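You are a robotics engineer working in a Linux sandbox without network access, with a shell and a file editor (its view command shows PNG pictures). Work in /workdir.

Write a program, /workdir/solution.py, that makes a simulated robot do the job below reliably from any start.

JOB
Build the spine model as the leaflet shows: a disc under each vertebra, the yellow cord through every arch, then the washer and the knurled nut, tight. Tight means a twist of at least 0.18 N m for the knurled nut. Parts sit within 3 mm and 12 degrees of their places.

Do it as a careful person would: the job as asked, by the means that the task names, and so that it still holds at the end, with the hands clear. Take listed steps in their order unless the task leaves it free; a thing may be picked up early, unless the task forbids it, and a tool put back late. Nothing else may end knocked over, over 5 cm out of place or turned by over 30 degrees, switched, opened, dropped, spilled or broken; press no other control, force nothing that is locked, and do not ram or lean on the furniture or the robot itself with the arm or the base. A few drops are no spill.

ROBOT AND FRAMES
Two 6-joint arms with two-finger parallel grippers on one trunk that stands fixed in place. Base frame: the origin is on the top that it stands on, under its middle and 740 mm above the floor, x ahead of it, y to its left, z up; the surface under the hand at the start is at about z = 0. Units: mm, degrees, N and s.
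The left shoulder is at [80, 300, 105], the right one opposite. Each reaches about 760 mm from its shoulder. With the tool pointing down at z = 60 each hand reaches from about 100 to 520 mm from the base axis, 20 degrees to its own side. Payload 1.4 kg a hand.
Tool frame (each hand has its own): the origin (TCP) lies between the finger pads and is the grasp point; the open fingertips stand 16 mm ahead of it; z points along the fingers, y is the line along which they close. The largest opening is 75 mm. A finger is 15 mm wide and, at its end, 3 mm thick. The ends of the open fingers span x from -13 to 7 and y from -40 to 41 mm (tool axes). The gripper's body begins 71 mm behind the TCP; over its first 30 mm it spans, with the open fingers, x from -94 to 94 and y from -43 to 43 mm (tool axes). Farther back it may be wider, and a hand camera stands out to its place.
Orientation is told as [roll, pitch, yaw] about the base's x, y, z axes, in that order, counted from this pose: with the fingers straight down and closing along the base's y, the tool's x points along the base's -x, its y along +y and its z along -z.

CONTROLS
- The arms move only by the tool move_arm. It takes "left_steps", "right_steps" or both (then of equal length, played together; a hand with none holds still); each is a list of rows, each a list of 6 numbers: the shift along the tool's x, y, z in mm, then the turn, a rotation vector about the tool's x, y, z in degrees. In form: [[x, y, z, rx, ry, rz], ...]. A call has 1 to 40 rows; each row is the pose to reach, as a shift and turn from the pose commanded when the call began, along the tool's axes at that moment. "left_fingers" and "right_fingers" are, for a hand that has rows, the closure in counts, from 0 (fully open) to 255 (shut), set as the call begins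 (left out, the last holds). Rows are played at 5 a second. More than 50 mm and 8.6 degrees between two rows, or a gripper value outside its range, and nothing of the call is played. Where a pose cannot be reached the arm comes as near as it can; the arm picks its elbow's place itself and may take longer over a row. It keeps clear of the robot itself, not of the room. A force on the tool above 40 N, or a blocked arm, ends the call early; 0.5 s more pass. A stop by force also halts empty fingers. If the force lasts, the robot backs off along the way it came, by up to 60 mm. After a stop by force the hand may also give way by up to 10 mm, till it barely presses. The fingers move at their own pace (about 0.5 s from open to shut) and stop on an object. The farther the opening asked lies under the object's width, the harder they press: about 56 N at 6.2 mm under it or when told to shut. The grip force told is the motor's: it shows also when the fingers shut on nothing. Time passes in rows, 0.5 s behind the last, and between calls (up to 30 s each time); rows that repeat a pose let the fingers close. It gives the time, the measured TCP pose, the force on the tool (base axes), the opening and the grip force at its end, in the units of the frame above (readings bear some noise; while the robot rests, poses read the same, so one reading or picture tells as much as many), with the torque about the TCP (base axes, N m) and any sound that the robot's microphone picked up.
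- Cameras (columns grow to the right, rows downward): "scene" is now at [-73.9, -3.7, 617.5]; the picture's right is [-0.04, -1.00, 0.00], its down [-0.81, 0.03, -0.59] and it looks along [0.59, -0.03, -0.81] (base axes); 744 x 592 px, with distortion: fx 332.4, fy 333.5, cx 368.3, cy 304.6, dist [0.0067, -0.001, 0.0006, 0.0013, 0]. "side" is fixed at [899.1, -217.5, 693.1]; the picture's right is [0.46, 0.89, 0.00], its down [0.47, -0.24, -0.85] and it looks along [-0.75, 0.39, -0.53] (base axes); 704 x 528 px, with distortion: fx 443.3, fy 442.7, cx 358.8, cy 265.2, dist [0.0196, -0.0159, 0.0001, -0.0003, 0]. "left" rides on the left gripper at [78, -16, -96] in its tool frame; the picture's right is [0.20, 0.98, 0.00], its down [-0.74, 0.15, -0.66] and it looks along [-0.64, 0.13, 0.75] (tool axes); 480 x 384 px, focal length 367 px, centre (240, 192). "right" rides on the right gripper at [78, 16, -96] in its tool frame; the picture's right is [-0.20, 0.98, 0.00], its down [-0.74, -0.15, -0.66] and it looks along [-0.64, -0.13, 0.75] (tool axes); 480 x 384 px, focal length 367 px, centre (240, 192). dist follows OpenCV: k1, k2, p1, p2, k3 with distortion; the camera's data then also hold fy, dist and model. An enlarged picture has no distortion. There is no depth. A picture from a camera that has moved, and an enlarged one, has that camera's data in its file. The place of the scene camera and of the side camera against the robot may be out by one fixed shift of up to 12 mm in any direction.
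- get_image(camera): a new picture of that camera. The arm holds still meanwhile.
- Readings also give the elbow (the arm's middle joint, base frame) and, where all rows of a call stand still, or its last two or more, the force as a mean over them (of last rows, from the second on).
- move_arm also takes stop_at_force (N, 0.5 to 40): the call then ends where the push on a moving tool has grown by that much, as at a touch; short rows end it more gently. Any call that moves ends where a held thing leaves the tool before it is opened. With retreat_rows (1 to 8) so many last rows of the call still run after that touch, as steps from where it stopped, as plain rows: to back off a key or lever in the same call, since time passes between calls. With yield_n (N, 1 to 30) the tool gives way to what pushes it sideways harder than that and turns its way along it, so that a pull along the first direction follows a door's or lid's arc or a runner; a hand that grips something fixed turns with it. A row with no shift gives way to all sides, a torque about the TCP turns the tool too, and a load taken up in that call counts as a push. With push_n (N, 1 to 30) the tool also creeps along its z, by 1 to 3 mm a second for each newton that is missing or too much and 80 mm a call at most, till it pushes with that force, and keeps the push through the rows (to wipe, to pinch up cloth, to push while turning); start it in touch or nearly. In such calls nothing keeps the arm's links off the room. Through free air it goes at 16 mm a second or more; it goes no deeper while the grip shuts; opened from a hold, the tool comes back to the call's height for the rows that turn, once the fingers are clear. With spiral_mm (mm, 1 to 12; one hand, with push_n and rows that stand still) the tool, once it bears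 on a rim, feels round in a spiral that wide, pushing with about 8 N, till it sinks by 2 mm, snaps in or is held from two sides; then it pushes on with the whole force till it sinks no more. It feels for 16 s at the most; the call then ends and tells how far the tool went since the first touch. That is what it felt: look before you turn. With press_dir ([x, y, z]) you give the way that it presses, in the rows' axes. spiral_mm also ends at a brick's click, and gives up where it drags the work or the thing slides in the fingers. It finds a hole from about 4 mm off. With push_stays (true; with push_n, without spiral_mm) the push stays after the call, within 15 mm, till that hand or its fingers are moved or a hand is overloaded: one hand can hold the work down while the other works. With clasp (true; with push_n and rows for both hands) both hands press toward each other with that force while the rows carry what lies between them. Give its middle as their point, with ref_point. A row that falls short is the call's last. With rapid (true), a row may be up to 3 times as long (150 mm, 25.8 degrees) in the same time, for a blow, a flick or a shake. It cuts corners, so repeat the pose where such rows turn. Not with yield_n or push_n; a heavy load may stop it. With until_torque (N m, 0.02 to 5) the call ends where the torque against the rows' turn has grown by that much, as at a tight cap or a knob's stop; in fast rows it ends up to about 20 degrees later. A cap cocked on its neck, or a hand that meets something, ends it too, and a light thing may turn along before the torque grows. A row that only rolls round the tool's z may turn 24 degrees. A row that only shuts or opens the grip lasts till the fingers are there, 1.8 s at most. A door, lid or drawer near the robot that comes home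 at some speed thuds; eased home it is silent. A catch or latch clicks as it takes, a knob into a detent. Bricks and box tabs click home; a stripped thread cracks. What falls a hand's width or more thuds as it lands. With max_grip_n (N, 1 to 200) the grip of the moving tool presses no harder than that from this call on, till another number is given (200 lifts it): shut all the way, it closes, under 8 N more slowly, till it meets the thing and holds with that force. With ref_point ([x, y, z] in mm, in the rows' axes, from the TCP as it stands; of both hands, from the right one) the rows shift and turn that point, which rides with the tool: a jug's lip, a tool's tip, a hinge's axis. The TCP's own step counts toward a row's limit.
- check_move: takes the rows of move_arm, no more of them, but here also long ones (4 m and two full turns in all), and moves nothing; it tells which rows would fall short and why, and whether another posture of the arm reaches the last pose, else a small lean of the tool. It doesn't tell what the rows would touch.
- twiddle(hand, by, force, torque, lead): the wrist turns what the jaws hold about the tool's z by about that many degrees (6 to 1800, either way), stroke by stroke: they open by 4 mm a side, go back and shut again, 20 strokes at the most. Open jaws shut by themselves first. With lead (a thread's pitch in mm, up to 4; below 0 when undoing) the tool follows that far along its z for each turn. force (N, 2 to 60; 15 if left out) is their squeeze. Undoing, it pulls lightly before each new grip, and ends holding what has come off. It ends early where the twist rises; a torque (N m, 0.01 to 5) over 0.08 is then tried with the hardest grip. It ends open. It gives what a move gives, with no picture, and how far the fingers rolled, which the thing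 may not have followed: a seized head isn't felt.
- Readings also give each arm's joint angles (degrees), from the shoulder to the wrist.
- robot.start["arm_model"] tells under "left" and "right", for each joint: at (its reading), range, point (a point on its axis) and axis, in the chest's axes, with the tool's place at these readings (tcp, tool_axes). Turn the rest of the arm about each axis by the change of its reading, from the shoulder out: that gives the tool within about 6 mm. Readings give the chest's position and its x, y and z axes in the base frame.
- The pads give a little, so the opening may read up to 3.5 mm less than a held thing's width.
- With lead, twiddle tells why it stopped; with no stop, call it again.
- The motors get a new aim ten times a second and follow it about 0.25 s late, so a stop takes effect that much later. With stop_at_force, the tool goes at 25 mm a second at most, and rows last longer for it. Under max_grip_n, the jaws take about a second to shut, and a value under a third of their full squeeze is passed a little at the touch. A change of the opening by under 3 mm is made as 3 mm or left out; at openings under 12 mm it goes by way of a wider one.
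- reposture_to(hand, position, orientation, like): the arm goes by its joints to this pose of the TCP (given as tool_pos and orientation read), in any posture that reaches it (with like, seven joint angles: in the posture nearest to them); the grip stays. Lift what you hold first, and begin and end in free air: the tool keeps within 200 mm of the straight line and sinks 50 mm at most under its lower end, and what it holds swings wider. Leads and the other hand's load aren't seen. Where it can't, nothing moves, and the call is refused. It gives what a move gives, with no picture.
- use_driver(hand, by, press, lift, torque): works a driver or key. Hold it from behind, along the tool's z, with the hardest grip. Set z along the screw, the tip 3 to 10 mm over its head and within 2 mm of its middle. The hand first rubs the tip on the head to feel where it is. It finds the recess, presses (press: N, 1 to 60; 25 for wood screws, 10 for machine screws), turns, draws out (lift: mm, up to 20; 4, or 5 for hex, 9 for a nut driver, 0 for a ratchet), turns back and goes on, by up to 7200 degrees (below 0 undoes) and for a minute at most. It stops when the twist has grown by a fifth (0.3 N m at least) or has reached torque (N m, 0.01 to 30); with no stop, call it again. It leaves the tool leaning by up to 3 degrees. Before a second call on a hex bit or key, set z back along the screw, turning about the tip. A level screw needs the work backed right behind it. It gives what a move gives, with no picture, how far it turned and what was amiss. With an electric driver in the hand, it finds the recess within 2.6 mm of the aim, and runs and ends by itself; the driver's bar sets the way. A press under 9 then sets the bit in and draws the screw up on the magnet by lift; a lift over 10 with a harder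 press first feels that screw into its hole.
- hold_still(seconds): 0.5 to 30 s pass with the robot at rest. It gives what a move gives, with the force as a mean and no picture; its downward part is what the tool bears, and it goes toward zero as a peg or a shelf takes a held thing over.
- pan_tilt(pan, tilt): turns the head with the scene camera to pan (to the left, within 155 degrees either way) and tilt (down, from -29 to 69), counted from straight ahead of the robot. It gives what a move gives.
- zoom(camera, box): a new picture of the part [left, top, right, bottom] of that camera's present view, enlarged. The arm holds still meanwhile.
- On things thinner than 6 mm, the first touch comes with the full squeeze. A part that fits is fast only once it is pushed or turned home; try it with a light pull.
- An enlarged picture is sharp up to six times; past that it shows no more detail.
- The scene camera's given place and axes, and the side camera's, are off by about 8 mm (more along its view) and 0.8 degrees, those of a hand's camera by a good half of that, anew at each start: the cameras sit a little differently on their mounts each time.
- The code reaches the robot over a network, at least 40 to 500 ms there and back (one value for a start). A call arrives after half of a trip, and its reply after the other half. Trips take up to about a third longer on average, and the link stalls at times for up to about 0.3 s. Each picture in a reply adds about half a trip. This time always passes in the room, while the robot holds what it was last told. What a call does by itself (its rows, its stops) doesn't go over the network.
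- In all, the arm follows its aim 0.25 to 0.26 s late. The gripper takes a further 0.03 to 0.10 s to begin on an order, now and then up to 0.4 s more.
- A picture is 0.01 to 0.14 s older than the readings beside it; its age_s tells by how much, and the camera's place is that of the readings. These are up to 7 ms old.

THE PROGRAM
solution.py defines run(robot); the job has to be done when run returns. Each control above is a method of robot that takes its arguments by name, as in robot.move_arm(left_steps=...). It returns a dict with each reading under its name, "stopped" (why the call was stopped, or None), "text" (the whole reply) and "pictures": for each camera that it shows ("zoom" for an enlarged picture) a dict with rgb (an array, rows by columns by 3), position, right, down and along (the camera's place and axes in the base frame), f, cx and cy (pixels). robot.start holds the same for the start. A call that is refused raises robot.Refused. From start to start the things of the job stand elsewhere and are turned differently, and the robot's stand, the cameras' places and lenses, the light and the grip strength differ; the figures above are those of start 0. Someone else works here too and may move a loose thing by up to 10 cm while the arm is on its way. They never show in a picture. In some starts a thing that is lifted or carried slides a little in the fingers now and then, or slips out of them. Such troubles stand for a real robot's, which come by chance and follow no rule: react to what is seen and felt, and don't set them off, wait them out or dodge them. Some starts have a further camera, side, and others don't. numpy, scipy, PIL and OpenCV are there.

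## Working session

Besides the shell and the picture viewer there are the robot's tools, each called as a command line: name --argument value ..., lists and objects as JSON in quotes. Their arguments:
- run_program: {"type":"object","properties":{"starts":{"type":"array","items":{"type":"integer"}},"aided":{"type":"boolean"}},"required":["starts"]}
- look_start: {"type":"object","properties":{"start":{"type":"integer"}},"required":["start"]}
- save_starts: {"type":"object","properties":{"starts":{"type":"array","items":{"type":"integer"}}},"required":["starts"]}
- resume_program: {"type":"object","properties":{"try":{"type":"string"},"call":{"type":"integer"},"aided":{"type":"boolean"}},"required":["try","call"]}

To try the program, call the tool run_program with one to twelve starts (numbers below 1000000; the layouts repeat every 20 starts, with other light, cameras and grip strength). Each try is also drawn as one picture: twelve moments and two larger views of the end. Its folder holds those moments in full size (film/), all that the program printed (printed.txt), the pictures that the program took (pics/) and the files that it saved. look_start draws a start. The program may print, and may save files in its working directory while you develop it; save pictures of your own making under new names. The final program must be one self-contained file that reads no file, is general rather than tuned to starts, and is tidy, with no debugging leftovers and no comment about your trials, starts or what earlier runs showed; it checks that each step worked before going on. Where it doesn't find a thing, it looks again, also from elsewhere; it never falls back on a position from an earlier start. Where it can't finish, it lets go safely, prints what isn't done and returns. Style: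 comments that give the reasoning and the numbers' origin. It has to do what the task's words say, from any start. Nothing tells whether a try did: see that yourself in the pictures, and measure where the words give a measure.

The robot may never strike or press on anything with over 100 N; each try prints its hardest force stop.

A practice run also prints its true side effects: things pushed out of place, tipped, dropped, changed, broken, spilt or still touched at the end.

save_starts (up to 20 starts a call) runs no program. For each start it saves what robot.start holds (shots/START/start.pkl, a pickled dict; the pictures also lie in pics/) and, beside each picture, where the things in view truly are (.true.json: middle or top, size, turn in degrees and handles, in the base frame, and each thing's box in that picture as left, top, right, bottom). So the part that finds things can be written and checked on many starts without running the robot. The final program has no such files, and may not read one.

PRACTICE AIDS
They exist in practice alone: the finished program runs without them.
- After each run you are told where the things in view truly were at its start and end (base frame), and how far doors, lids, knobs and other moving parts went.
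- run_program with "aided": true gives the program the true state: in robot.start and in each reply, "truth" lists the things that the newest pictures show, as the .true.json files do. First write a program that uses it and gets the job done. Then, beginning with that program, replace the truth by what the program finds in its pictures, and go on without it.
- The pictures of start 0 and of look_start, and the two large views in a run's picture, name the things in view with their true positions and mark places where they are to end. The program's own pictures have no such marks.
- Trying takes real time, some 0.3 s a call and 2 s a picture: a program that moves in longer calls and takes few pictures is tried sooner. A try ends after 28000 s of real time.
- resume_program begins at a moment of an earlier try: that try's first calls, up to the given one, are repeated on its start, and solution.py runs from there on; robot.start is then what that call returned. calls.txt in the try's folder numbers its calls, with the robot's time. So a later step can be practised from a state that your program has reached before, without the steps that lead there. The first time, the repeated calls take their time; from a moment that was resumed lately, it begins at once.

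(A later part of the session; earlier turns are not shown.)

```bash
cd /workdir; cat src/40_space.py; cat src/60_calibration.py
```

```text
# --------------------------------------------------------- keeping clear

# A finger in the tool frame, from pictures of one hand by the other: at each z its
# flared edge's x and its thickness. Its other edge runs straight, at FINGER_EDGE.
FINGER = [(16, -4, 3), (10, -9, 4.5), (5, -13, 5.5), (0, -17, 6.5), (-7, -23, 8), (-15, -31, 10),
          (-25, -42, 13), (-35, -54, 16), (-45, -68, 20), (-58, -91, 24)]
FINGER_EDGE = 7.0
LINK_BALLS = 11         # so many of an arm's balls, the last ones, lie behind the hand
# The hull of its last 36 mm as its own camera shows it, from the inner corner at that edge.
FINGERTIP = np.array([(-1.3, 0, 0), (0, 0, -1.3), (0, 2.5, 0), (-11, 0, 0), (-11, 2.5, 0), (0, -0.5, -16),
                      (0, 5.5, -16), (0, -1, -36), (0, 8.9, -36), (-41, -1, -36)])


def hand_balls(side, width):
    """Balls (centre, radius) that fill the fingers, the gripper's body and its camera."""
    out = []
    for z, flare, thick in FINGER:
        r = thick / 2
        for x in np.linspace(flare + r, FINGER_EDGE - r, int((FINGER_EDGE - flare) / max(r * 1.3, 4)) + 1):
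            out += [(x, s * (width / 2 + r), min(z, 16 - r), r) for s in (-1, 1)]
    out += [(-85, y, -69, 6) for y in range(-24, 25, 8)]
    out += [(x, y, -75, 12) for x in range(-72, 1, 14) for y in (-32, -16, 0, 16, 32)]
    out += [(-84, 0, -96, 15)] + [(-44, 0, z, 32) for z in (-110, -140, -170)]
    out += [(x, -side * (x + 14) * 0.18, -116, 7) for x in range(0, 75, 12)]
    return np.array(out + [(89, -side * 19, -110, 18)])


def arm_balls(arm, postures, width=None, load=None):
    """Centres (for each posture) and radii of the balls of hand and load, then of the links."""
    links = arm.links(postures)
    hand = hand_balls(arm.side, arm.width if width is None else width)
    if load:
        held = load[0].kind.shape.balls
        hand = np.vstack([hand, np.c_[apply(load[1], held[:, :3]), held[:, 3]]])
    p = arm.points
    groups = [(5, apply(arm.tool, hand[:, :3]), hand[:, 3]),
              (3, np.array([p[3], p[4], p[4] + 25 * arm.axes[4]]), [48, 42, 42]),
              (2, np.linspace(p[2], p[3], 6)[:-1] + [0, 0, 30], [62, 45, 45, 45, 45]),
              (1, np.linspace(p[1], p[2], 5)[1:-1], [45] * 3)]
    centres = [balls @ links[:, j, :3, :3].transpose(0, 2, 1) + links[:, None, j, :3, 3] for j, balls, _ in groups]
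    return np.concatenate(centres, axis=1), np.concatenate([radii for *_, radii in groups])


def clearance(arm, postures, things, width=None, load=None, floor=MAT_TOP):
    """For each posture, the least gap up to 40 mm to the things, each a (shape, pose) or the other arm."""
    centres, radii = arm_balls(arm, postures, width, load)
    gaps = np.minimum(centres[..., 2] - floor - radii, 40)
    for thing in things:
        if isinstance(thing, Arm):
            gaps[:, 0] = np.minimum(gaps[:, 0], arms_apart(arm, postures, thing, thing.q, width, load))
            continue
        shape, pose = thing
        local = (centres - pose[:3, 3]) @ pose[:3, :3]
        near = np.maximum(shape.low - local, local - shape.high).max(axis=2) - radii < gaps
        if near.any():
            gaps[near] = np.minimum(gaps[near], shape.distance(local[near]) - np.broadcast_to(radii, near.shape)[near])
    # The robot's guard also keeps the hand off its own upper arm and off a box round its base.
    elbow = arm.links(postures)[:, 1] @ np.r_[arm.points[2], 1]
    own = [np.linalg.norm(centres - arm.points[1] - s * (elbow[:, None, :3] - arm.points[1]), axis=2) - 55
           for s in (0, 0.2, 0.4, 0.6)]
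    own.append(beyond(np.abs(centres - arm.points[0] * [1, 1, 0]) - [50, 112, 80]))
    gaps[:, :-LINK_BALLS] = np.minimum(gaps, np.min(own, axis=0) - radii)[:, :-LINK_BALLS]
    return gaps.min(axis=1)


def arms_apart(arm, postures, other, at, width=None, load=None):
    """The gap to the other arm at a posture, both as it is and as the robot's guard reckons it from the motors."""
    gaps = []
    for as_read in (0, 1):
        mine, my_radii = arm_balls(arm, postures - as_read * arm.offset, width, load)
        theirs, their_radii = arm_balls(other, at[None] - as_read * other.offset, load=other.load)
        theirs, their_radii = np.vstack([theirs[0], other.points[:2]]), np.r_[their_radii, 55, 55]
        apart = cdist(mine.reshape(-1, 3), theirs) - their_radii
        gaps.append((apart.min(axis=1).reshape(len(postures), -1) - my_radii).min(axis=1) - 5)
    return np.minimum(*gaps)


def dense(way, step=1.5):
    """The corners of a way in joint space, joined by postures this many degrees apart."""
    legs = [np.linspace(a, b, int(np.abs(b - a).max() / step) + 2)[1:] for a, b in zip(way[:-1], way[1:])]
    return np.vstack(legs)


def find_way(arm, goal, things, margin=14.0):
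    """Postures from here to the goal that keep the margin, or what the two ends have of it."""
    ends = np.array([arm.q, goal])
    at_ends = clearance(arm, ends, things, load=arm.load)

    def free(a, b):
        way = dense([a, b])
        # The margin is asked in full from 12 degrees away from either end.
        away = np.abs(way[:, None] - ends).max(axis=2) / 12
        needed = np.minimum(margin, (at_ends - 1 + away * (margin - np.minimum(at_ends, 0))).min(axis=1))
        return all((clearance(arm, way[k::4], things, load=arm.load) >= needed[k::4]).all()
                   for k in range(min(4, len(way))))

    if free(*ends):
        return dense(ends)
    # Two trees grow from the ends toward random postures, mostly near the direct way.
    random = np.random.default_rng(0)
    trees = [[[ends[0]]], [[ends[1]]]]
    for attempt in range(700):
        near = ends[0] + random.random() * (ends[1] - ends[0])
        target = near + random.normal(size=6) * (10 + attempt / 10) + [0, -10, 10, 0, 0, 0]
        if arm.room(target) < 3 or clearance(arm, target[None], things, load=arm.load)[0] < margin:
            continue
        reached = []
        for tree in trees:
            branch = min(tree, key=lambda b: np.abs(b[-1] - target).max())
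            for start in (tree[0], branch)[:1 + (branch is not tree[0])]:
                if free(start[-1], target):
                    tree.append(start + [target])
                    reached.append(tree[-1])
                    break
        if len(reached) == 2:
            way = reached[0] + reached[1][-2::-1]
            for k in range(len(way) - 2, 0, -1):
                if free(way[k - 1], way[k + 1]):
                    del way[k]
            return dense(way)
    raise Trouble(f'the {arm.name} arm finds no free way')


# ------------------------------------------------------------- calibration

class Landmark:
    """A point whose place the calibration may change by about doubt (x, y, z)."""

    def __init__(self, place, doubt):
        self.first, self.doubt, self.change = place, np.array(doubt, float), np.zeros(3)

    @property
    def place(self):
        return self.first + self.change


class Calibration:
    """Fits joint offsets, camera mounts and landmarks so that all lines of sight agree."""

    def __init__(self, cameras):
        self.cameras, self.sights, self.fingertips = cameras, [], []

    @staticmethod
    def across(patch, shift):
        """Two directions square to the line of sight, in the camera's axes."""
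        ray = unit(patch.point(shift) - patch.eye)
        right = unit(np.cross(ray, UP))
        return np.array([right, np.cross(ray, right)]) @ patch.view.pose[:3, :3]

    def note(self, patch, shift, landmark, ways=2):
        """The patch's centre, which is fixed to the landmark, was seen shifted by this much."""
        self.sights.append((patch.view, self.across(patch, shift)[:ways], landmark, patch.centre - landmark.place))

    def note_fingertip(self, patch, shift):
        spot = apply(np.linalg.inv(patch.view.camera.arm.pose), patch.centre)
        self.fingertips.append((patch.view, self.across(patch, shift), spot))

    def solve(self):
        # The doubts of joints and mounts are those of the robot's description.
        unknowns = [(camera.arm.offset, np.full(6, 2.5)) for camera in self.cameras if camera.arm]
        unknowns += [(camera.mount, np.array([5, 5, 7, .4, .4, .4]) * (1 if camera.arm else 2)) for camera in self.cameras]
        unknowns += [(mark.change, mark.doubt) for mark in dict.fromkeys(sight[2] for sight in self.sights)]
        views = list(dict.fromkeys(sight[0] for sight in self.sights))
        cuts = np.cumsum([len(doubt) for _, doubt in unknowns])[:-1]

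        def misses(x):
            for (value, doubt), share in zip(unknowns, np.split(x, cuts)):
                value[:] = share * doubt
            poses = {view: view.pose for view in views}
            seen = [(across, poses[view], mark.place + extra) for view, across, mark, extra in self.sights]
            seen += [(across, view.local, spot) for view, across, spot in self.fingertips]
            # Play in the joints lets a line of sight stray by about 2 mrad; a false match counts little.
            angles = np.concatenate([across @ unit((point - pose[:3, 3]) @ pose[:3, :3])
                                     for across, pose, point in seen]) / 0.002
            self.stray = np.median(np.abs(angles)) * 2
            return np.r_[angles / (1 + (angles / 3) ** 2) ** 0.3, x]

        start = np.concatenate([value / doubt for value, doubt in unknowns])
        misses(least_squares(misses, start, method='lm', ftol=1e-4, max_nfev=15 * len(start)).x)
```

```bash
cd /workdir; cat src/50_vision.py
```

```text
# ------------------------------------------------------------------ seeing

def picture_pose(picture):
    pose = rigid(picture['position'])
    pose[:3, :3] = Rotation.from_matrix(np.c_[picture['right'], picture['down'], picture['along']]).as_matrix()
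    return pose


class Camera:
    """The scene camera or, with an arm, a hand's camera."""

    def __init__(self, link, name, arm=None):
        self.link, self.name, self.arm = link, name, arm
        picture = link.robot.start['pictures'][name]
        self.size = np.array(picture['rgb'].shape[1::-1])
        self.f, self.middle = picture['f'], np.array([picture['cx'], picture['cy']])
        self.given = self.carried(picture)
        self.mount = np.zeros(6)        # error of the given place, in the camera's own axes

    def carried(self, picture):
        """The picture's given pose against what carries the camera."""
        carrier = self.arm.fk(self.arm.read) if self.arm else np.eye(4)
        return np.linalg.inv(carrier) @ picture_pose(picture)

    @property
    def local(self):
        return self.given @ rigid(self.mount[:3], self.mount[3:])

    @property
    def pose(self):
        return self.arm.pose @ self.local if self.arm else self.local

    def look(self, point=None, half=None):
        """A whole picture, or one enlarged to show this many mm round a point."""
        if point is None:
            return View(self, self.link.call('get_image', camera=self.name)['pictures'][self.name])
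        seen = apply(np.linalg.inv(self.pose), point)
        # Enlarging more than six times shows nothing new.
        share = np.clip(2 * half * self.f * np.linalg.norm(seen) / seen[2] ** 2 / self.size[1], 1 / 6, 1)
        low = np.clip(self.middle + self.f * seen[:2] / seen[2] - share * self.size / 2, 0, (1 - share) * self.size)
        box = [int(v) for v in (*low, *(low + share * self.size))]
        return View(self, self.link.call('zoom', camera=self.name, box=box)['pictures']['zoom'])


class View:
    """A picture. Its pose is worked out anew each time, so it follows the calibration."""

    def __init__(self, camera, picture):
        self.camera, self.rgb, self.f = camera, np.asarray(picture['rgb'], np.uint8), picture['f']
        self.middle = np.array([picture['cx'], picture['cy']]) - 0.5    # given for pixel corners
        self.given = camera.carried(picture)
        self.angles = camera.arm.q - camera.arm.offset if camera.arm else None

    @property
    def local(self):
        return self.given @ rigid(self.camera.mount[:3], self.camera.mount[3:])

    @property
    def pose(self):
        arm = self.camera.arm
        return arm.fk(self.angles + arm.offset) @ self.local if arm else self.local

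    def pixels(self, points):
        seen = apply(np.linalg.inv(self.pose), points)
        return self.middle + self.f * seen[..., :2] / np.maximum(seen[..., 2:], 1)

    def border(self, points):
        """How many pixels inside the picture the points lie."""
        at = self.pixels(points)
        return np.minimum(at, np.array(self.rgb.shape[1::-1]) - 1 - at).min(axis=-1)

    def colours(self, points):
        """The picture resampled at a grid of points."""
        at = self.pixels(points).astype(np.float32)
        stride = np.median(np.linalg.norm(np.diff(at, axis=1), axis=2))
        rgb = cv2.GaussianBlur(self.rgb, (0, 0), min(stride, 20) / 2.5) if stride > 1.3 else self.rgb
        return cv2.remap(rgb, at[..., 0], at[..., 1], cv2.INTER_CUBIC, borderMode=cv2.BORDER_REPLICATE)


def on_level(eye, through, z):
    """Where the ray from the eye through a point reaches height z."""
    return eye + (through - eye) * (z - eye[2]) / (through[2] - eye[2])


class Patch:
    """An upright cut-out of a view round a point, measured in mm at that point's distance.

    Outlines are matched against the direction of its edges, whose strength is capped,
    so neither the light nor the background's contrast matters much.
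    """

    def __init__(self, view, centre, half, scale, tone, screens=None, smear=0.0):
        self.view, self.centre, self.scale = view, np.asarray(centre, float), scale
        self.eye = view.pose[:3, 3]
        self.depth = np.linalg.norm(self.centre - self.eye)
        along = unit(self.centre - self.eye)
        right = unit(np.cross(along, UP))
        self.axes = np.array([right, np.cross(along, right), along])
        self.half = int(half * scale)
        ticks = np.arange(-self.half, self.half + 1) / scale
        points = self.point(np.stack(np.meshgrid(ticks, ticks), axis=-1))
        self.rgb = cv2.blur(view.colours(points), (1, 2 * int(smear * scale) + 1))
        self.shown = (view.border(points) > 2).astype(np.uint8)
        if screens is not None:
            spots, radii, depths = self.circles(screens[0], screens[1] + 1.5)
            hides = (depths > 10) & (depths < self.depth + 10) & (np.abs(spots).max(axis=1) < half + radii)
            for spot, radius in zip(spots[hides] * scale + self.half, radii[hides] * scale):
                cv2.circle(self.shown, (int(spot[0]), int(spot[1])), int(radius), 0, -1)
        smooth = cv2.GaussianBlur(np.log(self.rgb.astype(np.float32) + 12), (0, 0), 1.0)
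        gx, gy = (cv2.Scharr(smooth, -1, k, 1 - k) / 32 for k in (1, 0))
        strength = np.sqrt((gx * gx + gy * gy).mean(axis=2)) + 1e-6
        grain = max(0.008, 3 * np.percentile(strength, 25))
        # Two layers hold an edge's direction without its sign, two the rise of the thing's own tone.
        plain = np.dstack([(gx * gx - gy * gy).mean(axis=2), 2 * (gx * gy).mean(axis=2)])
        rise = np.dstack([gx @ tone, gy @ tone])
        self.toned = np.any(tone)
        self.field = np.dstack([plain / (strength * (strength + grain))[..., None],
                                rise / (np.linalg.norm(rise, axis=2, keepdims=True) + 2 * grain)])
        self.field = (self.field * self.shown[..., None]).astype(np.float32)

    def point(self, shift):
        return self.centre + shift @ self.axes[:2]

    def flat(self, points):
        seen = (points - self.eye) @ self.axes.T
        return seen[..., :2] * self.depth / np.maximum(seen[..., 2:], 1)

    def circles(self, centres, radii):
        depth = (centres - self.eye) @ self.axes[2]
        return self.flat(centres), radii * self.depth / np.maximum(depth, 1), depth

    def at(self, image, spots):
        index = np.clip(np.round(spots * self.scale).astype(int) + self.half, 0, 2 * self.half)
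        return image[index[:, 1], index[:, 0]]

    def scores(self, outline, reach):
        """The outline's fit, 1 at best, for every shift up to reach (across, down) in mm.

        An outline has a row for each sample: x, y, outward normal, weight, and 1 if the
        thing's tone falls outward there.
        """
        half = self.half - np.round(np.broadcast_to(reach, 2) * self.scale).astype(int)
        spots = outline[:, :2] * self.scale + half
        keep = ((spots >= 0) & (spots < 2 * half)).all(axis=1)
        spots, (nx, ny, weight, edge) = spots[keep], outline[keep, 2:].T
        signed = 0.5 * edge * self.toned
        values = np.c_[(1 - signed) * (nx * nx - ny * ny), (1 - signed) * 2 * nx * ny, -signed * nx, -signed * ny]
        template = np.zeros((2 * half[1] + 1, 2 * half[0] + 1, 4), np.float32)
        for corner in ((0, 0), (0, 1), (1, 0), (1, 1)):
            cell = spots.astype(int) + corner
            share = (1 - np.abs(spots - cell)).prod(axis=1) * weight / outline[:, 4].sum()
            np.add.at(template, (cell[:, 1], cell[:, 0]), values * share[:, None])
        return cv2.matchTemplate(self.field, template, cv2.TM_CCORR)

    def match(self, outline, reach):
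        """The best fit and the shift that gives it."""
        scores = self.scores(outline, reach)
        row, column = np.unravel_index(np.argmax(scores), scores.shape)
        top = np.array([summit(scores[row], column), summit(scores[:, column], row)])
        return scores[row, column], (top - (np.array(scores.shape[::-1]) - 1) / 2) / self.scale

    def adjust(self, outline_of, doubts):
        """The values (mm or degrees, each about 0) that lay an outline finely on the edges near it."""
        outline = outline_of(np.zeros(len(doubts)))
        outline = outline[self.at(self.shown, outline[:, :2]) > 0]
        if len(outline) < 8:
            return np.zeros(len(doubts))
        spots, normals = outline[:, :2], outline[:, 2:4]
        rates = []
        for change in np.eye(len(doubts)):
            other = outline_of(change)[:, :4]
            other = other[cKDTree(other * [1, 1, 3, 3]).query(outline[:, :4] * [1, 1, 3, 3])[1]]
            rates.append(((other[:, :2] - spots) * unit(normals + other[:, 2:])).sum(axis=1))
        rates = np.clip(np.transpose(rates), -1.3, 1.3)
        ticks = np.arange(-25, 26) / 10
        at = ((spots[:, None] + ticks[:, None] * normals[:, None]) * self.scale + self.half).astype(np.float32)
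        across = cv2.remap(cv2.GaussianBlur(self.rgb.astype(np.float32), (0, 0), 0.7), at, None, cv2.INTER_CUBIC)
        steep = (np.gradient(across, 0.1 * self.scale, axis=1) ** 2).mean(axis=2) + 1e-3
        values = np.zeros(len(doubts))
        for window in np.geomspace(1.0, 0.9 / self.scale, 14):
            pull = steep * np.exp(-0.5 * ((ticks - (rates @ values)[:, None]) / window) ** 2) + 1e-12
            # An edge counts in full from about three grey levels a pixel, and is good to 0.3 mm.
            weight = outline[:, 4] * pull.max(axis=1) / (pull.max(axis=1) + 9) / 0.3 ** 2
            values = np.linalg.solve(rates.T * weight @ rates + np.diag(1 / np.square(doubts)),
                                     rates.T * weight @ (pull @ ticks / pull.sum(axis=1)))
        return values

    def locate(self, outline, reach):
        """The best fit of a rigid outline, and its finely adjusted shift."""
        score, shift = self.match(outline, reach)
        doubts = np.clip(np.broadcast_to(reach, 2), 1e-3, 1)
        return score, shift + self.adjust(lambda more: outline + np.r_[shift + more, 0, 0, 0, 0], doubts)

    def share_shown(self, outline, shift):
        return np.average(self.at(self.shown, outline[:, :2] + shift), weights=outline[:, 4])


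def summit(values, index):
    """The top of the parabola through a maximum and its neighbours."""
    if not 0 < index < len(values) - 1:
        return float(index)
    before, top, after = values[index - 1:index + 2]
    return index + 0.5 * (before - after) / min(before - 2 * top + after, -1e-9)


def samples(polygon, weight=1.0, edge=1.0):
    """Outline rows along a closed convex polygon, about one to the mm."""
    sides = np.roll(polygon, -1, axis=0) - polygon
    along = np.r_[0, np.cumsum(np.linalg.norm(sides, axis=1))]
    count = int(along[-1]) + 8
    at = (np.arange(count) + 0.5) * along[-1] / count
    k = np.searchsorted(along, at) - 1
    spots = polygon[k] + unit(sides[k]) * (at - along[k])[:, None]
    normals = unit(sides[k])[:, ::-1] * [1, -1]
    normals *= np.sign(((spots - polygon.mean(axis=0)) * normals).sum())
    return np.c_[spots, normals, np.full(count, weight * along[-1] / count), np.full(count, edge)]


CIRCLE = level(np.arange(0, 360, 7.5))


def silhouette(clouds):
    """The outline of the union of the convex hulls of some flat point clouds."""
    hulls = [cv2.convexHull(cloud.astype(np.float32))[:, 0].astype(float) for cloud in clouds]
    outline = np.vstack([samples(hull) for hull in hulls])
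    low = outline[:, :2].min(axis=0) - 2
    filled = np.zeros(((outline[:, :2].max(axis=0) + 2 - low) * 4).astype(int)[::-1], np.uint8)
    for hull in hulls:
        cv2.fillConvexPoly(filled, np.round((hull - low) * 4).astype(np.int32), 1)
    outside = np.round((outline[:, :2] + 0.5 * outline[:, 2:4] - low) * 4).astype(int)
    return outline[filled[outside[:, 1], outside[:, 0]] == 0]


def rod_clouds(patch, shape, pose):
    ends = [patch.circles(apply(pose, end.reshape(-1, 3)), shape.radii) for end in (shape.starts, shape.ends)]
    return list(np.hstack([spots[:, None] + radii[:, None, None] * CIRCLE[::2, :2] for spots, radii, _ in ends]))


def part_outline(patch, kind, pose):
    """A part's silhouette, the near rim of its top and the rim of its hole."""
    def ring(half_axes, z):
        return patch.flat(apply(pose, CIRCLE * [*half_axes, 0] + z * UP))

    clouds = [np.vstack([ring(kind.half_axes - inset, z) for inset, z in rings]) for rings in kind.pieces]
    outline = [silhouette(clouds + rod_clouds(patch, kind.shape, pose))]
    # The top's edges fade out as the view gets grazing.
    plain = min(1, 5 * unit(patch.eye - pose[:3, 3] - kind.height * pose[:3, 2]) @ pose[:3, 2] - 0.15)
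    if plain > 0:
        rim = samples(ring(kind.half_axes - kind.pieces[-1][-1][0], kind.height), plain * (0.5 if kind.hue is None else 0.2), 0)
        hole = ring([kind.hole] * 2, kind.height)
        inward = unit(np.roll(hole, 1, axis=0) - np.roll(hole, -1, axis=0))[:, ::-1] * [-1, 1]
        outline += [rim[rim[:, 2:4] @ (patch.axes[:2] @ pose[:3, 2]) < 0],
                    np.c_[hole, inward, np.tile([1.3 * plain, kind is DISC], (len(hole), 1))]]
    return np.vstack(outline)


class Sighting:
    """A part's match in one view, sought up to reach mm from where it is expected."""

    def __init__(self, view, part, reach, scale, screens=None):
        self.kind, self.reach = part.kind, reach
        shape = part.kind.shape
        extent = np.linalg.norm(np.maximum(-shape.low, shape.high) * [1, 0, 1]) + 6
        # A disc is lighter than the mat, but not than what shows behind it once it is lifted.
        tone = part.kind.tone * (part.kind is not DISC or part.place[2] < 40)
        self.patch = Patch(view, part.top, extent + np.max(reach), scale, tone, screens)
        self.fit(part.pose)

    def fit(self, pose):
        """Match the part as it is turned in this pose."""
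        part = Part(self.kind, pose).with_top(self.patch.centre)
        self.outline = part_outline(self.patch, self.kind, part.pose)
        score, self.shift = self.patch.match(self.outline, self.reach)
        self.shown = self.patch.share_shown(self.outline, self.shift)
        self.score = score / max(self.shown, 0.5)
        self.part = part.with_top(self.patch.point(self.shift))
        return score

    def sharpen(self, depth=5.0, axes=(), turn=4.0, across=1.0):
        """Fit finely; the distance, told by the apparent size, and the turns may change by about so much."""
        start = self.part

        def changed(values):
            pose = turned(start.pose, values[3:] @ np.reshape(axes, (-1, 3)), start.top)
            return moved(pose, values[:2] @ self.patch.axes[:2] + values[2] * unit(start.top - self.patch.eye))

        values = self.patch.adjust(lambda v: part_outline(self.patch, self.kind, changed(v)),
                                   [across, 1, depth] + [turn] * len(axes))
        self.part = Part(self.kind, changed(values))
        self.shift = self.patch.flat(self.part.top)
        self.outline = part_outline(self.patch, self.kind, self.part.pose) - np.r_[self.shift, 0, 0, 0, 0]
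        return self

    def at_height(self, z):
        """The part slid along the line of sight until its top is at height z."""
        return self.part.with_top(on_level(self.patch.eye, self.part.top, z))

    def colour(self, radius, percentile=50):
        """Hue, saturation and value on a circle round the hole."""
        spots = self.patch.flat(apply(self.part.pose, CIRCLE * radius + self.kind.height * UP))
        shown = self.patch.at(self.patch.shown, spots) > 0
        rgb = np.percentile(self.patch.at(self.patch.rgb, spots[shown] if shown.any() else spots), percentile, axis=0)
        return cv2.cvtColor(np.uint8([[rgb]]), cv2.COLOR_RGB2HSV)[0, 0].astype(float)

    def convinces(self, least=0.5):
        """Whether the outline fits and the top has the right colour."""
        hue, saturation, value = self.colour(9)
        if self.kind.hue is not None:
            nearest = min(VERTEBRAE, key=lambda kind: abs(wrap(2 * (kind.hue - hue))))
            return self.score > least and saturation > 80 and nearest is self.kind
        dark = value < 0.52 * self.colour(self.kind.radius + 6, 80)[2]
        return self.score > least and (dark if self.kind is NUT else not dark and saturation < 80)


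def orient(sightings, axes, steps):
    """Turn a part about these axes, by ever finer steps, while its sightings fit it better."""
    def total(pose):
        return np.mean([sighting.fit(pose) for sighting in sightings])

    best = sightings[0].part.pose
    score = total(best)
    for step in steps:
        for _ in range(4):
            poses = [rigid(turn=way * step * np.array(axis)) @ best for axis in axes for way in (-1, 1)]
            scores = [total(pose) for pose in poses]
            if max(scores) <= score:
                break
            best, score = poses[np.argmax(scores)], max(scores)
    return total(best)


def find_yaw(sighting):
    poses = [rigid(turn=yaw * UP) for yaw in range(0, 360, 12)]
    sighting.fit(max(poses, key=sighting.fit))


def find_attitude(sightings, may_lean):
    """Refine a lying part's turn; it counts as leaning only if that fits clearly better."""
    yaw = [UP] if sightings[0].kind in VERTEBRAE else []
    first = sightings[0].part
    for sighting in sightings:
        sighting.fit(rigid(turn=first.yaw * UP))
    flat_score = orient(sightings, yaw, (6, 3, 1.5) if yaw else ())
    best = sightings[0].part.pose
    if may_lean:
        leaning = [first.pose] + [rigid(turn=22 * axis) @ best for axis in level(np.arange(0, 360, 45))]
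        sightings[0].fit(max(leaning, key=lambda pose: sum(sighting.fit(pose) for sighting in sightings)))
        score = orient(sightings, yaw + [(1, 0, 0), (0, 1, 0)], (8, 4, 2))
        if score > flat_score + 0.04 and sightings[0].part.slope > 9:
            best = sightings[0].part.pose
    for sighting in sightings:
        sighting.fit(best)


class Plan:
    """Several views joined into one that looks straight down."""

    pose = rigid((-1e3, 0, 1e6))

    def __init__(self, views):
        self.views = views

    def border(self, points):
        return np.max([view.border(points) for view in self.views], axis=0)

    def colours(self, points):
        best = np.argmax([view.border(points) for view in self.views], axis=0)
        return np.choose(best[..., None], [view.colours(points) for view in self.views])

    def view_of(self, point):
        return max(self.views, key=lambda view: view.border(point))


def rounded(half_sides, corner):
    """The rim of a rectangle with round corners."""
    return CIRCLE * corner + np.sign(CIRCLE + 1e-6) * [half_sides[0] - corner, half_sides[1] - corner, 0]


def find_plate(plan, near, rim, tone, yaws, reach, scale):
    """Fit and pose of a level plate."""
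    patch = Patch(plan, near, np.linalg.norm(rim.max(axis=0)) + reach + 4, scale, np.float32(tone))
    fits = [(*patch.match(silhouette([patch.flat(apply(rigid(near, yaw * UP), rim))]), reach), yaw) for yaw in yaws]
    score, shift, yaw = max(fits, key=lambda fit: fit[0])
    return score, rigid(patch.point(shift), yaw * UP)


def find_leaflet(view, near):
    """The leaflet's pose, from the black square of its last picture."""
    square = apply(near @ rigid(turn=(0, LEAFLET_LEAN - 90, 0)), rounded((35.5, 35.5), 11) + [48, -160, 0])
    patch = Patch(view, square.mean(axis=0), 160, 0.6, NUT.tone)
    score, shift = patch.match(silhouette([patch.flat(square)]), (110, 25))
    show('leaflet', patch, silhouette([patch.flat(square)]), shift, score)
    return moved(near, (score > 0.4) * (on_level(patch.eye, patch.point(shift), patch.centre[2]) - patch.centre))


def find_equipment(plan, mat):
    """The pose of the equipment right of the mat, from the dark line along its foot."""
    across = np.arange(-MAT_HALF[1] - 90, -MAT_HALF[1] + 10)
    grid = np.dstack(np.meshgrid(np.arange(-120, 300, 2.0), across, 0.0, indexing='ij'))
    light = np.median(np.log(plan.colours(apply(mat, grid))[..., 0] + 12.0), axis=0)
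    dip = (np.minimum(np.roll(light, 12), np.roll(light, -12)) - light)[12:-12]
    return mat @ rigid((0, across[12 + np.nonzero(dip >= dip.max() - abs(dip.max()) / 4)[0][-1]], 0))


def find_cord_tip(view, tip, reach, scale, screens=None):
    """Patch, fit and shift of the cord's last 25 mm; it tapers over the last 9."""
    patch = Patch(view, tip, reach + 28, scale, hue_tone(25), screens)
    rings = [(np.cos(a), 9 * np.sin(a) - 9) for a in np.linspace(0, np.pi / 2, 8)] + [(1, -60)]
    outline = silhouette([patch.flat(np.vstack([tip + r * CORD_RADIUS * CIRCLE + z * UP for r, z in rings]))])
    outline = outline[outline[:, 1] < 22]
    outline[outline[:, 1] < 5, 4] *= 2          # only the end tells the height
    score, shift = patch.locate(outline, reach)
    show('cord', patch, outline, shift, score)
    return patch, score, shift


def candidates(plan, kind, mat, leaflet):
    """The likeliest places of a part's top, from its hole and its colour or rim."""
    patch = Patch(plan, apply(mat, [70, 30, kind.height]), 410, 1.0, kind.tone)
    outline = [samples(kind.hole * CIRCLE[:, :2], 3.0, kind is DISC) * [1, 1, -1, -1, 1, 1]]
    if kind.hue is None:
        outline.append(samples((kind.radius - 0.5) * CIRCLE[:, :2]))
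    scores = patch.scores(np.vstack(outline), 385)
    if kind.hue is not None:
        hue, saturation, _ = cv2.split(cv2.cvtColor(patch.rgb, cv2.COLOR_RGB2HSV))
        alike = np.clip(1.5 - np.abs(wrap(2.0 * hue - 2 * kind.hue)) / 16, 0, 1) * (saturation > 90)
        scores = scores + cv2.blur(alike, (25, 25))[25:-25, 25:-25] - 0.7
    rows, columns = np.nonzero((scores == ndimage.maximum_filter(scores, 31)) & (scores > 0.12))
    places = patch.point(np.c_[columns, rows] - 385.0)[np.argsort(-scores[rows, columns])]
    # The leaflet shows look-alikes of every part; in the plan it fans out behind its foot.
    behind, beside, _ = apply(np.linalg.inv(leaflet), places).T
    return places[(behind < 3) | (np.abs(beside) > 210 + 0.25 * behind)]


def inside_mat(mat, point):
    """How far inside the mat's edge a point lies."""
    return (MAT_HALF - np.abs(apply(np.linalg.inv(mat), point)[..., :2])).min(axis=-1)


def rod_patch(view, foot, low, high, reach, scale, screens=None):
    """Patch and outline of the rod between two heights; smearing it lengthwise smooths the thread."""
    patch = Patch(view, foot + (low + high) / 2 * UP, max((high - low) / 2 + 1, reach + 6), scale, WASHER.tone, screens, 1.0)
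    heights = np.arange(low, high)
    spots, radii, _ = patch.circles(foot + np.outer(heights, UP), np.where(heights > THREAD_START, THREAD_RADIUS, ROD_RADIUS))
    return patch, np.array([[x + side * r, y, side, 0, 1, 0] for (x, y), r in zip(spots, radii) for side in (-1, 1)])


def find_rod(cuts, near, reach):
    """The place on which several patches of the rod agree; one alone is easily misled by the cord."""
    ticks = np.arange(-reach, reach, 0.2)
    shifts = np.array([(x, y, 0) for x in ticks for y in ticks])
    total = 0
    for patch, outline in cuts:
        fits = patch.scores(outline, (reach, 0))[0]
        total += np.interp(shifts @ patch.axes[0], (np.arange(len(fits)) - len(fits) // 2) / patch.scale, fits, 0, 0)
    return near + shifts[np.argmax(total)]


def find_fingertip(view, arm, side):
    """Patch, fit and shift of one fingertip of the hand that carries the camera."""
    inner = side * arm.width / 2
    patch = Patch(view, apply(arm.pose, [FINGER_EDGE, inner, 16]), 30, 3.0, NUT.tone)
    outline = silhouette([patch.flat(apply(arm.pose, FINGERTIP * [1, side, 1] + [FINGER_EDGE, inner, 16]))])
    outline = outline[np.linalg.norm(outline[:, :2], axis=1) < 14]
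    score, shift = patch.locate(outline, 14)
    show('tip', patch, outline, shift, score)
    return patch, score, shift
```

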